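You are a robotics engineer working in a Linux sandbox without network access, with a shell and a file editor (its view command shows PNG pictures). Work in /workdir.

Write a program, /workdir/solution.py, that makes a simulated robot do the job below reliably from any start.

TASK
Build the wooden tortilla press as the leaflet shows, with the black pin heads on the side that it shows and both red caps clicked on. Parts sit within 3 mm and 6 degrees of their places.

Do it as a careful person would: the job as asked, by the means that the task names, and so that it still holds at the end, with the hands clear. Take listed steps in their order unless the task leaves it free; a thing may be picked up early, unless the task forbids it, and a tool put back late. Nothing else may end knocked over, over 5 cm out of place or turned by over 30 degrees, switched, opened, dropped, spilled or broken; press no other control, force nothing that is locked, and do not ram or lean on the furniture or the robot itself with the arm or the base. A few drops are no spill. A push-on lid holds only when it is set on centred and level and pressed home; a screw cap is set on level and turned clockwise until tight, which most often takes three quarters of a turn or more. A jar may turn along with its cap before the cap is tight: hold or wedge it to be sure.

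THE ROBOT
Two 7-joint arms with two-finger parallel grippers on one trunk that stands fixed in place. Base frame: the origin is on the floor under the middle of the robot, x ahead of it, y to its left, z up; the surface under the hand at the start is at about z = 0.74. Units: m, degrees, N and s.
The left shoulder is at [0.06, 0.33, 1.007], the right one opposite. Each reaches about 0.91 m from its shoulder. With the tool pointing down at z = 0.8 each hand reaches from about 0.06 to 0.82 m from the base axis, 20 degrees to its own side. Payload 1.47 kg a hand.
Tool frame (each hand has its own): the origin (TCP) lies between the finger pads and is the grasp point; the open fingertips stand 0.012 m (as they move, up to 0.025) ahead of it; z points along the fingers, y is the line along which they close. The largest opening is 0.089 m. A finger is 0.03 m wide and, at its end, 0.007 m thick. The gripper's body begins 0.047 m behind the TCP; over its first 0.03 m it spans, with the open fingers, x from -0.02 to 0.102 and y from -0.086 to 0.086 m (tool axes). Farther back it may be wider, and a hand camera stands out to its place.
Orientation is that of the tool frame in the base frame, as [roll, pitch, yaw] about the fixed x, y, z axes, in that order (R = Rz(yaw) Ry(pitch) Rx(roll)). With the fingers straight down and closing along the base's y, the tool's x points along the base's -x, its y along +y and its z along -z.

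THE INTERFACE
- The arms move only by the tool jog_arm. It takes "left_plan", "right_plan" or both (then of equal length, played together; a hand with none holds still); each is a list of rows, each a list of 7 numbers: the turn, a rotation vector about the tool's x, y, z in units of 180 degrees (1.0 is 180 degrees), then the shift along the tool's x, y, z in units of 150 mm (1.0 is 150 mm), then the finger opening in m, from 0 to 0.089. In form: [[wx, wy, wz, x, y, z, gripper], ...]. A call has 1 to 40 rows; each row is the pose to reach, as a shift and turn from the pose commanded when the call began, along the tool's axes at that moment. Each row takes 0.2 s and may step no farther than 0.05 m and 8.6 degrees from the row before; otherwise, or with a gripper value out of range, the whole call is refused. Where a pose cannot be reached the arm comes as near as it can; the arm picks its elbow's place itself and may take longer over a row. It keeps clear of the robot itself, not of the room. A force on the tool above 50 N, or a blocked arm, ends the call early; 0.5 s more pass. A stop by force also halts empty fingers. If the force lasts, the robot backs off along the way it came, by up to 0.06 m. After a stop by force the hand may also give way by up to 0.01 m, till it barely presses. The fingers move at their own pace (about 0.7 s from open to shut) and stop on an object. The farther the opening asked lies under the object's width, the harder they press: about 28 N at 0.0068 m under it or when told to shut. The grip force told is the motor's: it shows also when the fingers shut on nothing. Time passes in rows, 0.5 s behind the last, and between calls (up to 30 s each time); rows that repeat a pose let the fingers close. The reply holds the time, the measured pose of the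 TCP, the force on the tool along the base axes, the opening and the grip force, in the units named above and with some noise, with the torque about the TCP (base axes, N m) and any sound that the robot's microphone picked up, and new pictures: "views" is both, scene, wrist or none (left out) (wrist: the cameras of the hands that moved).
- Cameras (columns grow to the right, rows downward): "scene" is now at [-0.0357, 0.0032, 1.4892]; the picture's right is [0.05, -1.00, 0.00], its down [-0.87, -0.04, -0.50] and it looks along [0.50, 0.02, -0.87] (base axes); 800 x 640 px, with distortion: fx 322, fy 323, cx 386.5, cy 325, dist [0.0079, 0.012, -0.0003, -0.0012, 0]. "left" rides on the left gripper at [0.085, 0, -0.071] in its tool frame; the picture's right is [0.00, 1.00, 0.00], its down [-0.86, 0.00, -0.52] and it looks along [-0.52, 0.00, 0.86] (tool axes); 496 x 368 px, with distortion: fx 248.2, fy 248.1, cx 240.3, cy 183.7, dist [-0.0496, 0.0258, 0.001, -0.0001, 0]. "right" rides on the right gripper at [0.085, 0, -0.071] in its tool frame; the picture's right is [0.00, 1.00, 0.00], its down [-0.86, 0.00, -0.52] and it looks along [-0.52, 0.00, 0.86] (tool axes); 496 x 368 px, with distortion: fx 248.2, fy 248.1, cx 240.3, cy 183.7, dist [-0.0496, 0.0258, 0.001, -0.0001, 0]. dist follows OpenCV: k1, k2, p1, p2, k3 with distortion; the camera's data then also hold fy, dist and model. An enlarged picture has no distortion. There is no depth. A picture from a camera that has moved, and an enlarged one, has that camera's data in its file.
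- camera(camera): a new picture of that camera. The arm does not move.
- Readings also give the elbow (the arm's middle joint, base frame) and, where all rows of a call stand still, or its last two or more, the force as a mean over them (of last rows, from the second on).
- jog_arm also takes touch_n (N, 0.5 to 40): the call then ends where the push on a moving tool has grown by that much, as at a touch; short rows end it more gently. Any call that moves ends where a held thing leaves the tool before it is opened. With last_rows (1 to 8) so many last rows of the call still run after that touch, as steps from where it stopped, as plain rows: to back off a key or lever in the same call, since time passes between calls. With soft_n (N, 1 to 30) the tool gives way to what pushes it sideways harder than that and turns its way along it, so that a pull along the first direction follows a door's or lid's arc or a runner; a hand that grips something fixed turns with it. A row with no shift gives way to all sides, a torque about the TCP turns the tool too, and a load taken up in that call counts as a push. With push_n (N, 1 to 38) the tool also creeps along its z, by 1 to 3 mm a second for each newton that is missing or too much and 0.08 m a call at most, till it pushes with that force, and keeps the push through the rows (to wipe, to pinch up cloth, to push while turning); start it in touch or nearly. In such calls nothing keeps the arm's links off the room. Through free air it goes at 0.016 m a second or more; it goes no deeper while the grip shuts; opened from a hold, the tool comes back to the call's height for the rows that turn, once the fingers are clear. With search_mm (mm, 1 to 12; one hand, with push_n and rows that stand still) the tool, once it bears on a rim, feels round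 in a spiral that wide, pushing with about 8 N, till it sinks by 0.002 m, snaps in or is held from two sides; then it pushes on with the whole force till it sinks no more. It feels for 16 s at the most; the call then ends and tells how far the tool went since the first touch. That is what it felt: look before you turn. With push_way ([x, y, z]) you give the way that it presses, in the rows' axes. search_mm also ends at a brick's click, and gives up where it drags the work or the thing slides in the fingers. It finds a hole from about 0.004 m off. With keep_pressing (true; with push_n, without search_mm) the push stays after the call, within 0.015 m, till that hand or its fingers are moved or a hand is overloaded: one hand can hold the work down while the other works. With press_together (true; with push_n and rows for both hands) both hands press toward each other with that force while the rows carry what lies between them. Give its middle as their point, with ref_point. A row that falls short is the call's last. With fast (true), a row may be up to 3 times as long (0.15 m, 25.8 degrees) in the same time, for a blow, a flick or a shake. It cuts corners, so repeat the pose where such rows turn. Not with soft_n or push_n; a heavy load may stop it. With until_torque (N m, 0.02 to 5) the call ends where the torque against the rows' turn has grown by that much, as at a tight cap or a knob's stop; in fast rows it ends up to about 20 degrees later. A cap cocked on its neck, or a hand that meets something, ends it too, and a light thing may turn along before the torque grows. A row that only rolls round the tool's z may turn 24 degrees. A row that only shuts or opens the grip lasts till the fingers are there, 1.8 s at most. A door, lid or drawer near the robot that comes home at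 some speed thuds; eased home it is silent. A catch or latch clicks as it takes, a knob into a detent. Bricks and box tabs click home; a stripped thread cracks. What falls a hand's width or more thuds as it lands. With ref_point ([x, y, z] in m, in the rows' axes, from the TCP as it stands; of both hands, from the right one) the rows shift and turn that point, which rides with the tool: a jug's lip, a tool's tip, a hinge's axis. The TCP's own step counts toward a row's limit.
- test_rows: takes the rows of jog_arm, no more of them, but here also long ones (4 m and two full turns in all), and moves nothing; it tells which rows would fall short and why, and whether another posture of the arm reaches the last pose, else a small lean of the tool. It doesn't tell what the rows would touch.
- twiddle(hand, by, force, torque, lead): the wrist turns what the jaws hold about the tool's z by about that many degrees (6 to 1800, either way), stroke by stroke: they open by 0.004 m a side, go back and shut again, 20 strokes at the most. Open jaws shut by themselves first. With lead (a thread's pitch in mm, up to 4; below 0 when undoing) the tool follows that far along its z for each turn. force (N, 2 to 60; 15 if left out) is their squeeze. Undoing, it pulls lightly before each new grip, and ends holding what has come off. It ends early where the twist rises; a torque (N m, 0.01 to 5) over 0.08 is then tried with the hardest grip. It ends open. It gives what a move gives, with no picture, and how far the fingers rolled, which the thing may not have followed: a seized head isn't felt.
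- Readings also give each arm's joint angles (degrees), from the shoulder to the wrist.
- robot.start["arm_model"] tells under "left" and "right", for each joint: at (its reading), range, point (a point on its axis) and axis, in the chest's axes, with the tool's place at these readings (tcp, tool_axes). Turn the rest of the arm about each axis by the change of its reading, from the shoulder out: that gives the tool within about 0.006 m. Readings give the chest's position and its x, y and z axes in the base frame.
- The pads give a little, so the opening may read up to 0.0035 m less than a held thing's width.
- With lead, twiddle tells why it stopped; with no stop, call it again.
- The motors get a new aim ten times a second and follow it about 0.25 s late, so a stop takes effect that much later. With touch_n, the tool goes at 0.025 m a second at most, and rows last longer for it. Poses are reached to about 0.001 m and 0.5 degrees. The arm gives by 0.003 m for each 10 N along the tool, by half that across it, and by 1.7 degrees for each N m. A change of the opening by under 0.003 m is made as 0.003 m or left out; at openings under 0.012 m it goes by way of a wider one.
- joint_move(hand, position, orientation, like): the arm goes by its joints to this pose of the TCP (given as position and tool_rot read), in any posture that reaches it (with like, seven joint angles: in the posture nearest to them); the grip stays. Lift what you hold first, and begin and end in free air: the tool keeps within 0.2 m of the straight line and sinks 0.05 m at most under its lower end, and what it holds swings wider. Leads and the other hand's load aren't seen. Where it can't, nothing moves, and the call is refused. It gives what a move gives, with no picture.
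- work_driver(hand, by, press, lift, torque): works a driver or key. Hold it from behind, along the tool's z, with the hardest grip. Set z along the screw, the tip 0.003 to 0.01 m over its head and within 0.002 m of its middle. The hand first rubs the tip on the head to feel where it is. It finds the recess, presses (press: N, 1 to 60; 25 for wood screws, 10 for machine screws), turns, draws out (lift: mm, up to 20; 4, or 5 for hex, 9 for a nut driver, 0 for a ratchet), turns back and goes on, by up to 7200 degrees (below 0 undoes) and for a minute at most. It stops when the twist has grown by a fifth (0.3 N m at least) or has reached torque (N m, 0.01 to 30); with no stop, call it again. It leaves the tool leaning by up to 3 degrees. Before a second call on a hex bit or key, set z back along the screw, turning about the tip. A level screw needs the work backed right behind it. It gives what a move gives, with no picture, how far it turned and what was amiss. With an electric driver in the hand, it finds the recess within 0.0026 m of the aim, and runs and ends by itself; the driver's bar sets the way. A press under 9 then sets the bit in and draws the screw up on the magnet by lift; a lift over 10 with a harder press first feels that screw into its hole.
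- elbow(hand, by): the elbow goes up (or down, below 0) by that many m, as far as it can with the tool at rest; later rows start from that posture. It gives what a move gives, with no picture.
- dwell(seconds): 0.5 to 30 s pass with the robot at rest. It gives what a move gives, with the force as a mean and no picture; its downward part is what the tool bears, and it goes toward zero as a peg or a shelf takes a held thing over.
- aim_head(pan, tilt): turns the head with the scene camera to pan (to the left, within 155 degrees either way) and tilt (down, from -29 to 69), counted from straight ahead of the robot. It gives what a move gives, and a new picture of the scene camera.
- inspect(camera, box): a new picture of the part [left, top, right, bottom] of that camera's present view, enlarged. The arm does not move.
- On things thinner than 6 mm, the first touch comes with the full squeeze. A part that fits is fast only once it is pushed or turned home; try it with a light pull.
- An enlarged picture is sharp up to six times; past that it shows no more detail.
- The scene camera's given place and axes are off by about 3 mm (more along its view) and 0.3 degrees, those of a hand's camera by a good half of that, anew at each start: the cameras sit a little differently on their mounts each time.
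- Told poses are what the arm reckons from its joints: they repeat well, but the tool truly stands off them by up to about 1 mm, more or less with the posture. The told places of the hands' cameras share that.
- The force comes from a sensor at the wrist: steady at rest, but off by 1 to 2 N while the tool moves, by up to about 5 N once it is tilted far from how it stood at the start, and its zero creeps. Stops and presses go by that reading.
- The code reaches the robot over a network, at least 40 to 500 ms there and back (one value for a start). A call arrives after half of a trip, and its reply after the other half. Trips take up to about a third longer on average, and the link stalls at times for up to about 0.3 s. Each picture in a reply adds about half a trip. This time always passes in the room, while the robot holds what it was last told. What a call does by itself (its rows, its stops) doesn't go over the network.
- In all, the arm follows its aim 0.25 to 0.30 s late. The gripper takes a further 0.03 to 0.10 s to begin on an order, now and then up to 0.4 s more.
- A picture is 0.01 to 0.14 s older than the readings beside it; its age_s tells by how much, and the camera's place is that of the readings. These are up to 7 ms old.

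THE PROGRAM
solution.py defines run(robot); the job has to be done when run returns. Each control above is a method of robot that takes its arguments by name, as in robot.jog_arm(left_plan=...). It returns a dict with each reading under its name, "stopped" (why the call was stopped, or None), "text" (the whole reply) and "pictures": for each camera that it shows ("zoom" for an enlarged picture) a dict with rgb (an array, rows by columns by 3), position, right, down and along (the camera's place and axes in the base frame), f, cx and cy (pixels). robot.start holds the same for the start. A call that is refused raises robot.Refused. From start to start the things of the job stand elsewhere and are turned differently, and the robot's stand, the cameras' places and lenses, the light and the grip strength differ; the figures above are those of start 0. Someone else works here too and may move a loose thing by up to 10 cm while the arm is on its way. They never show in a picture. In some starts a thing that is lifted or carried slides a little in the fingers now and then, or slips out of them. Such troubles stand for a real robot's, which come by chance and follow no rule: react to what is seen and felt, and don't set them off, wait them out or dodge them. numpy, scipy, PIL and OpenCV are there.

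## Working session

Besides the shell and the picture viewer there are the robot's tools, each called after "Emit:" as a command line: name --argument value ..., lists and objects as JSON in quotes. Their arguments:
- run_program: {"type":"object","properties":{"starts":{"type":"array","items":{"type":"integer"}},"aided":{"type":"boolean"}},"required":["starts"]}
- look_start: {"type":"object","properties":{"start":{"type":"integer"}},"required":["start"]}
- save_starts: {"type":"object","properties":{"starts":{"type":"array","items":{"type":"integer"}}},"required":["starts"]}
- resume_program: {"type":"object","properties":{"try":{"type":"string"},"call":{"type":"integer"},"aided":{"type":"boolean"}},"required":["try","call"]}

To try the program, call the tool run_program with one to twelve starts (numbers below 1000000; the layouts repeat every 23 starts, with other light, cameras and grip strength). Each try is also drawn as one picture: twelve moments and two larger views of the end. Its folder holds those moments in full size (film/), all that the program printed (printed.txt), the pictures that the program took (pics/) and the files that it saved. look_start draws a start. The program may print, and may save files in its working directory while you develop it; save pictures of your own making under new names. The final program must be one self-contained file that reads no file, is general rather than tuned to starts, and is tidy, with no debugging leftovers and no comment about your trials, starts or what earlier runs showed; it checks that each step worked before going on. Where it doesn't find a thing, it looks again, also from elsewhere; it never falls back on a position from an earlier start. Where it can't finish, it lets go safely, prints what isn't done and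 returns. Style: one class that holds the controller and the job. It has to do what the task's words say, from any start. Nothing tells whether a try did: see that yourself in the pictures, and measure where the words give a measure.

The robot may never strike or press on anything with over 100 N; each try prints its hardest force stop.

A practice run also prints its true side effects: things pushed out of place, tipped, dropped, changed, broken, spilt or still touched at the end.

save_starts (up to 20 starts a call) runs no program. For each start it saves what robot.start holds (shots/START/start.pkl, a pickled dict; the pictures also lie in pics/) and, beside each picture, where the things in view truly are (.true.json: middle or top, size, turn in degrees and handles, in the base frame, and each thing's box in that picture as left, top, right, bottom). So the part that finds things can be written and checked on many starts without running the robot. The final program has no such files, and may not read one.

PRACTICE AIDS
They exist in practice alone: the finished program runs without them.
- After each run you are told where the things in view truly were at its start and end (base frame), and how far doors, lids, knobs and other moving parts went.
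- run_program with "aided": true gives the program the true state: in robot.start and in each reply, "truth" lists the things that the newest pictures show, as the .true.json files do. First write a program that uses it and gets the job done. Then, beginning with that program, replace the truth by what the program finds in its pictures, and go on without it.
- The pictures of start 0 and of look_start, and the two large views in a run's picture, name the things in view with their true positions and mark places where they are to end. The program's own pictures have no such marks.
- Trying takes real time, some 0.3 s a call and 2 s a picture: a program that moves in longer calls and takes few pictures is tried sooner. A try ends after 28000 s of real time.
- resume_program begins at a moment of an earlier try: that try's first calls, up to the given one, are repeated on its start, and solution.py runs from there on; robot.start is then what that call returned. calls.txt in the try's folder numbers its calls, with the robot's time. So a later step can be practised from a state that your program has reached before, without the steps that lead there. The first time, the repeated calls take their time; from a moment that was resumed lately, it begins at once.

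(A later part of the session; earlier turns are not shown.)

Emit:
resume_program --try "019_start96" --call 105

```text
start 96: the program ran to its end; ended at 856 s after 356 calls; force stops 0; side effects: none; picture: runs/020_start96/film.png
truly, at the start (base frame, m): press board middle [0.713, -0.046, 0.754], turned 89.0 degrees; short hinge post middle [0.518, 0.027, 0.776], turned -52.0 degrees; short hinge post middle [0.615, 0.344, 0.776], turned 100.0 degrees; tall lever post middle [0.843, 0.311, 0.789], turned -53.0 degrees; tall lever post middle [0.456, 0.122, 0.789], turned -55.0 degrees; painted press lid middle [0.777, -0.299, 0.762], turned -62.0 degrees; press lever middle [0.69, -0.5, 0.752], turned 85.0 degrees; steel pin middle [0.716, 0.273, 0.756], turned 16.0 degrees; steel pin middle [0.658, 0.257, 0.756], turned 16.0 degrees; red end cap middle [0.834, 0.191, 0.749], turned 28.0 degrees; red end cap middle [0.476, 0.345, 0.749], turned 36.0 degrees; leaflet middle [0.305, -0.168, 0.873], turned 88.0 degrees; parts block middle [0.67, 0.12, 0.753], turned 90.0 degrees
truly, at the end (base frame, m): press board middle [0.716, -0.045, 0.754], turned 88.0 degrees; short hinge post middle [0.618, -0.018, 0.78], turned 88.0 degrees; short hinge post middle [0.616, -0.067, 0.78], turned -92.0 degrees; tall lever post middle [0.816, -0.073, 0.793], turned -92.0 degrees; tall lever post middle [0.817, -0.024, 0.793], turned 88.0 degrees; painted press lid middle [0.699, -0.045, 0.79], turned 88.0 degrees; press lever middle [0.703, -0.044, 0.824], turned 88.0 degrees; steel pin middle [0.616, -0.038, 0.799], turned -2.0 degrees; steel pin middle [0.817, -0.046, 0.823], turned 178.0 degrees; red end cap middle [0.815, -0.093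, 0.823], turned 178.0 degrees; red end cap middle [0.614, -0.085, 0.799], turned 178.0 degrees; leaflet middle [0.305, -0.168, 0.873], turned 88.0 degrees
The press is built.
```

```bash
cd /workdir/dev; grep -E "move|shove|setback|survey" ../runs/020_start96/log.txt | cut -c1-140 | head -12; grep things ../runs/020_start96/log.txt | grep -o "tal:[^ ]*\|res:[^ ]*"| head -9 | tr '\n' ' '; ./mkres 019_start104 305 pass
```

```text
14 survey 5 16s [[-2.0 -2.9 -4.8 | 0.0 -0.0 0.1] [-0.2 -1.5 -2.4 | 0.0 0.0 -0.0] [1.2 -0.1 -0.6 | 0.0 -0.0 -0.0]]
14 shove tall post left [ 0.224 -0.13  -0.966  0.762  0.292  0.771] [ 0.034 -0.02   0.   ]
35 survey 5 16s [[-2.0 -2.9 -4.8 | 0.0 -0.0 0.1] [-0.2 -1.5 -2.4 | 0.0 0.0 -0.0] [1.2 -0.1 -0.6 | 0.0 -0.0 -0.0]]
35 move tall post left 8.0 False [ 0.217  0.262 -0.94   0.769  0.198  0.772] [-0.679 -0.649 -0.342  0.468 -0.088  0.83 ]
52 move tall post right 2.2 True [ 0.342 -0.363 -0.867  0.45  -0.101  0.832] [ 0.496 -0.014 -0.868  0.808 -0.073  0.838]
77 move lid right 3.4 False [ 0.144  0.086 -0.986  0.766 -0.305  0.791] [-0.048 -0.167 -0.985  0.687 -0.263  0.79 ]
94 move lid right 1.0 True [ 0.048  0.166 -0.985  0.687 -0.263  0.789] [ 0.17  -0.005 -0.985  0.707 -0.045  0.818]
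119 move pin left 1.5 True [-0.004 -0.266 -0.964  0.701  0.324  0.775] [ 0.057 -0.26  -0.964  0.614  0.015  0.818]
142 move cap right 7.6 True [ 0.005  0.707 -0.707  0.476  0.338  0.771] [ 0.515  0.695 -0.501  0.606 -0.108  0.805]
226 move lever right 2.1 True [ 0.184 -0.022 -0.983  0.707 -0.5    0.771] [ 0.17  -0.003 -0.985  0.719 -0.046  0.842]
249 move pin left 3.2 True [ 0.069 -0.24  -0.968  0.644  0.309  0.773] [ 0.442 -0.272 -0.855  0.811  0.009  0.839]
274 move cap left 8.4 False [ 0.494  0.291 -0.819  0.831  0.189  0.772] [ 0.139  0.557 -0.819  0.405  0.209  0.772]
tal:0.813,-0.023,0.745:z1.0:0.75 res:0.686,0.260,0.740:z1.0:0.88 tal:0.795,0.283,0.749:z0.0:0.77 tal:0.813,-0.023,0.744:z1.0:0.75 res:0.687,0.260,0.740:z1.0:0.91 tal:0.827,0.267,0.749:z0.0:0.80 tal:0.817,-0.023,0.744:z1.0:0.74 tal:0.815,-0.073,0.744:z1.0:0.88 res:0.686,0.260,0.741:z1.0:0.88] built
```

Emit:
resume_program --try "019_start104" --call 301

```text
start 104: the program ran to its end; ended at 926 s after 199 calls; force stops 0; side effects: none; picture: runs/021_start104/film.png
truly, at the start (base frame, m): press board middle [0.664, -0.007, 0.754], turned -72.0 degrees; short hinge post middle [0.502, -0.237, 0.776], turned -19.0 degrees; short hinge post middle [0.449, -0.205, 0.776], turned -64.0 degrees; tall lever post middle [0.728, -0.263, 0.789], turned -175.0 degrees; tall lever post middle [0.755, -0.318, 0.789], turned 45.0 degrees; painted press lid middle [0.698, 0.239, 0.762], turned -75.0 degrees; press lever middle [0.579, 0.461, 0.752], turned -85.0 degrees; steel pin middle [0.608, -0.278, 0.756], turned 177.0 degrees; steel pin middle [0.668, -0.282, 0.756], turned 177.0 degrees; red end cap middle [0.469, 0.053, 0.749], turned 43.0 degrees; red end cap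 middle [0.539, -0.314, 0.749], turned 83.0 degrees; parts block middle [0.63, -0.17, 0.753], turned -90.0 degrees; pin rest middle [0.639, -0.276, 0.748], turned -94.0 degrees
truly, at the end (base frame, m): press board middle [0.666, -0.007, 0.754], turned -72.0 degrees; short hinge post middle [0.769, 0.0, 0.78], turned 108.0 degrees; short hinge post middle [0.754, 0.047, 0.78], turned -71.0 degrees; tall lever post middle [0.579, -0.061, 0.793], turned -72.0 degrees; tall lever post middle [0.564, -0.014, 0.793], turned 108.0 degrees; painted press lid middle [0.683, -0.002, 0.79], turned -71.0 degrees; press lever middle [0.681, -0.004, 0.824], turned 107.0 degrees; steel pin middle [0.573, -0.04, 0.823], turned -162.0 degrees; steel pin middle [0.762, 0.02, 0.799], turned -162.0 degrees; red end cap middle [0.747, 0.065, 0.8], turned -161.0 degrees; red end cap middle [0.559, 0.005, 0.823], turned -162.0 degrees
The press is built.
```

```bash
cd /workdir/dev; ./lg 021_start104 10 56 150 | grep -v review; awk 'length>100 && !/self.note/ {print FILENAME":"FNR": "$0}' geo.py grips.py sight.py motion.py vision.py plan.py job.py
```

```text
14 survey 5 13s [[-6.3 1.2 1.1 | 0 0.2 0.4] [2.0 0.5 2.3 | 0 0 0] [-0.6 -1.3 2.4 | 0 0 0]]
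16 move lever left 14.1 False [ 0.007 0.013 -1. 0.67 0.291 0.783] [ 0.012 -0.743 -0.669 0.674 0.179 0.778]
19 part lever [0.85 0.57] 139 [-1.6 -0.2 -0.4 | 0 -0.3 0.3]
21 part lever [0.84 0.5] 126 [0.2 -0.2 -0.1 | 0 0 0.1]
23 taken lever 0.024 None
26 load lever [0.47 0.34 0.38] [-0.2 -0.7 0.6 | 0 -0.1 0.3]
32 move lever left 2.1 True [ 0.174 0.003 -0.985 0.675 0.17 0.77 ] [ 0.167 0.057 -0.984 0.66 -0.007 0.843]
35 part lever [0.73 0.33] 134 [0.4 -0.7 0.1 | 0 0.1 -0.3]
37 part lever [0.79 0.31] 113 [0 0.2 -0.1 | 0 0 0.1]
39 taken lever 0.03 None
42 load lever [0.55 0.48 0.42] [-0.3 -0.9 -0.2 | 0 0.2 0]
43 press 0.7 [0.6 -3.5 -0.8 | 0 0 0.5] [boa:23:0.68 sho:32:0.92 sho:31:0.89 tal:17:0.42 lid:71:0.85 pin:46:0.65 cap:70:0.46]
46 load lever [0.46 0.49 0.43] [-0.5 -1.0 -2.7 | 0 1.2 0]
47 press 0.79 [0.1 0 -0.2 | 0 0 0] [boa:8:0.74 sho:23:0.94 sho:43:0.85 tal:4:0.96 tal:5:0.96 lid:70:0.87 pin:38:0.77 cap:60:0.58]
49 fed lever 0 30.8 [-0.2 0.1 -1. ] stop5
51 load lever [0.57 0.49 0.43] [-0.6 -1.1 -2.8 | 0 1.2 -0.1]
52 press 0.75 [-0.4 0.1 -0.3 | 0 0 0] [boa:10:0.77 sho:25:0.94 sho:30:0.76 tal:3:0.99 tal:4:0.98 lid:68:0.87 pin:45:0.72 cap:69:0.56]
54 fed lever 1 30.9 [-0.1 -0.5 -1.3] stop6
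grips.py:43:             *grips(body, (height - 26, height), (height - 34, 999), (0, 15, 30, 42, 56, 70, 90), 0.8),
grips.py:72:                         for down, bounds in ((Y, [ANY, (-999, 12), ANY]), (X, [(-999, 17), ANY, ANY]))]
grips.py:104:         poses.append(shift(*np.array([-front - lead, 0, low + 3.5]) * MM) @ pose @ shift(0, 0, -24.3 * MM))
sight.py:31:     """The levels that a camera shows for this light, and their slope: it flattens out toward white."""
sight.py:83:             low, high = (np.clip(p, 0, size).astype(int) for p in (pixels.min(0), pixels.max(0) + 2))
sight.py:141:         return project(view, points[keep] + MM * ways[keep] @ thing.pose[:3, :3].T)[0] - pixels[keep]
sight.py:145:     across *= np.where((across * in_picture(shape.side_a + shape.side_b)).sum(1) < 0, -1, 1)[:, None]
sight.py:164:     places = STEPS + np.clip((after - before) / np.maximum(4 * slope - 2 * before - 2 * after, 1e-9),
sight.py:213:                                                 for name in ("rates", "strength", "places", "step", "blur"))
sight.py:216:         for scale, k in itertools.product((reach, reach / 3) if reach else (), range(len(freedoms))):
sight.py:223:             wide = (strength[rows, None] * np.exp(-0.5 * ((STEPS[:, None] - STEPS) / width) ** 2)).max(2)
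sight.py:262: GROOVES = [half @ frame(np.array([x, -34.7, 16.5]) * MM, X, Y) for half in HALF_TURNS for x in (-30, 30)]
sight.py:272: PLAY = {"short post": ((0.4, 0.4, 0.15), (0.6, 0.6, 1)), "tall post": ((0.4, 0.4, 0.15), (0.6, 0.6, 1)),
motion.py:91:         turns = np.eye(3) + np.sin(change) * arm.spins + (1 - np.cos(change)) * arm.spins @ arm.spins
motion.py:136:         near_end = [(65 - degrees[:, 3]) / 15, (degrees[:, 3] - 150) / 12, (45 - degrees[:, 5]) / 15,
motion.py:174:         halves = halves + MM * np.repeat([margins.get(t.kind, 0.7 if id(t) in built else 1.5) for t in things],
motion.py:213:         scatter = self.random.standard_normal((9, *vias.shape)) * np.radians([14, 8, 10, 14, 14, 14, 0])
motion.py:216:         roomy = self.path_room(hand, vias.reshape(-1, 7), obstacles).reshape(vias.shape[:2]) > wanted
motion.py:228:                 count = int(np.abs((nodes[b] - nodes[a]) * [1, 1, 1, 1, 0.6, 0.6, 0.3]).max() / 0.03) + 2
motion.py:229:                 if self.path_room(hand, np.linspace(nodes[a], nodes[b], count), obstacles).min() < wanted:
motion.py:329:         others = [self.body(HANDS[hand == "left"])] + [t for t in self.things if t.kind == "leaflet"]
vision.py:8:             pose = self.tool(camera) @ self.mounts[camera] if camera in HANDS else self.camera_pose(lens)
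vision.py:9:             pixels, depths = project(Record(pose=pose, f=lens["f"], centre=[lens["cx"], lens["cy"]]), points)
vision.py:75:         ground = np.full(cells.shape[:2], TABLE) if bare else self.heights[cells[..., 1], cells[..., 0]]
vision.py:200:             view.ways, view.depth = np.float32(rays(view, pixels)), np.full(pixels.shape[:2], np.inf)
vision.py:233:         fit_edges(close_views, [freedom(things + scenes, self.board.pose, (7, 7, 0.1), (0.01, 0.01, 0.4))],
vision.py:241:         """A hand's view down on this place, as a list, which is empty where neither hand gets one."""
vision.py:244:             if not self.load[hand] and self.viewpoint(hand, np.array([x, y, TABLE]), sights, (0.36, 0.3)):
vision.py:263:             scenes += [self.shoot("scene", np.array([(x + a, y + b * side, TABLE) for a in (-0.33, 0.33)
vision.py:264:                                                      for b in (0, 0.58)]), 0.03) for side in (1, -1)]
vision.py:374:             fit_edges([view], [self.lying_freedom(way, mm, degrees)], self.others(part), self.random)
plan.py:39:         room = clearance(poses[:, None] @ part.shape.poses, part.shape.halves, *solids(self.others(part)))
plan.py:76:             total = option.there.costs + onward + remote + option.take.costs + option.grips.costs[:, None]
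plan.py:79:                 moves.append(self.move(option.hand, part, option.grips, grip, option.take, option.there, place))
plan.py:88:         seats = [seat for seat in (step if due else self.seats) if seat.kind == kind and not seat.part]
plan.py:96:                 put = self.stances(hand, part, grips, goals, self.way_in(seats[0]), hand in enders, 0)
plan.py:138:                     if t is not part and self.can_take(part, self.others(t)) > self.can_take(part, self.things))
plan.py:161:         inside = self.inside_table(points + strokes) > np.minimum(self.inside_table(points) - 0.03, 0.08)
plan.py:167:                  + grips.costs[:, None] for hand, grips in itertools.product(HANDS, GRIPS[part.kind])]
plan.py:183:             tools, goals = tools[live], frame(stroke + SHOVES.leads[live, None] * way, Y, Z) @ tools[live]
plan.py:189:                 return Record(hand=hand, start=tools[best], goal=goals[best], joints=joints[live[best]])
job.py:12:         """The widest opening, by one of the gaps (mm) over the width, that has room at these poses."""
job.py:19:         self.set_fingers(hand, self.roomy_opening(hand, part, part.width, self.tool(hand)[None], (12, 8, 4.5)))
job.py:25:         tools = np.array([shift(*lift) @ tool for lift in LIFT[1 if self.load[hand].kind == "cap" else -1:]])
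job.py:55:         self.exits[hand] = [(Z, self.carrying_station(hand, self.tool(hand), self.joints(hand)).tool)]
job.py:76:         self.jog(hand, shift(0, 0, -4 * MM) @ stance.pose @ inverse(part.in_hand), 0.6 * MM, touch_n=2.5)
job.py:78:             self.exits[hand].append((-self.tool(hand)[:3, 2], self.tool(hand) @ shift(0, 0, -0.035)))
job.py:106:         self.set_down(hand, Record(pose=found.poses[0, costs.argmin()], joints=found.joints[0, costs.argmin()]))
job.py:180:         hand, pushes, out = self.hand_on_side(side), PUSHES[seat.kind], side * self.board.pose[:3, 1]
job.py:216:                 plans[hand + "_plan"] = [[0, 0, 0, *(row * min(k / count, 1)).tolist(), self.opening[hand]]
job.py:244:         self.need(part.shown < 20 or part.support > 0.3 and near, f"the {seat.kind} is not in its place")
job.py:297:                     self.jog(hand, shift(0, 0, TABLE - self.tool(hand)[2, 3]) @ self.tool(hand), touch_n=4)
```

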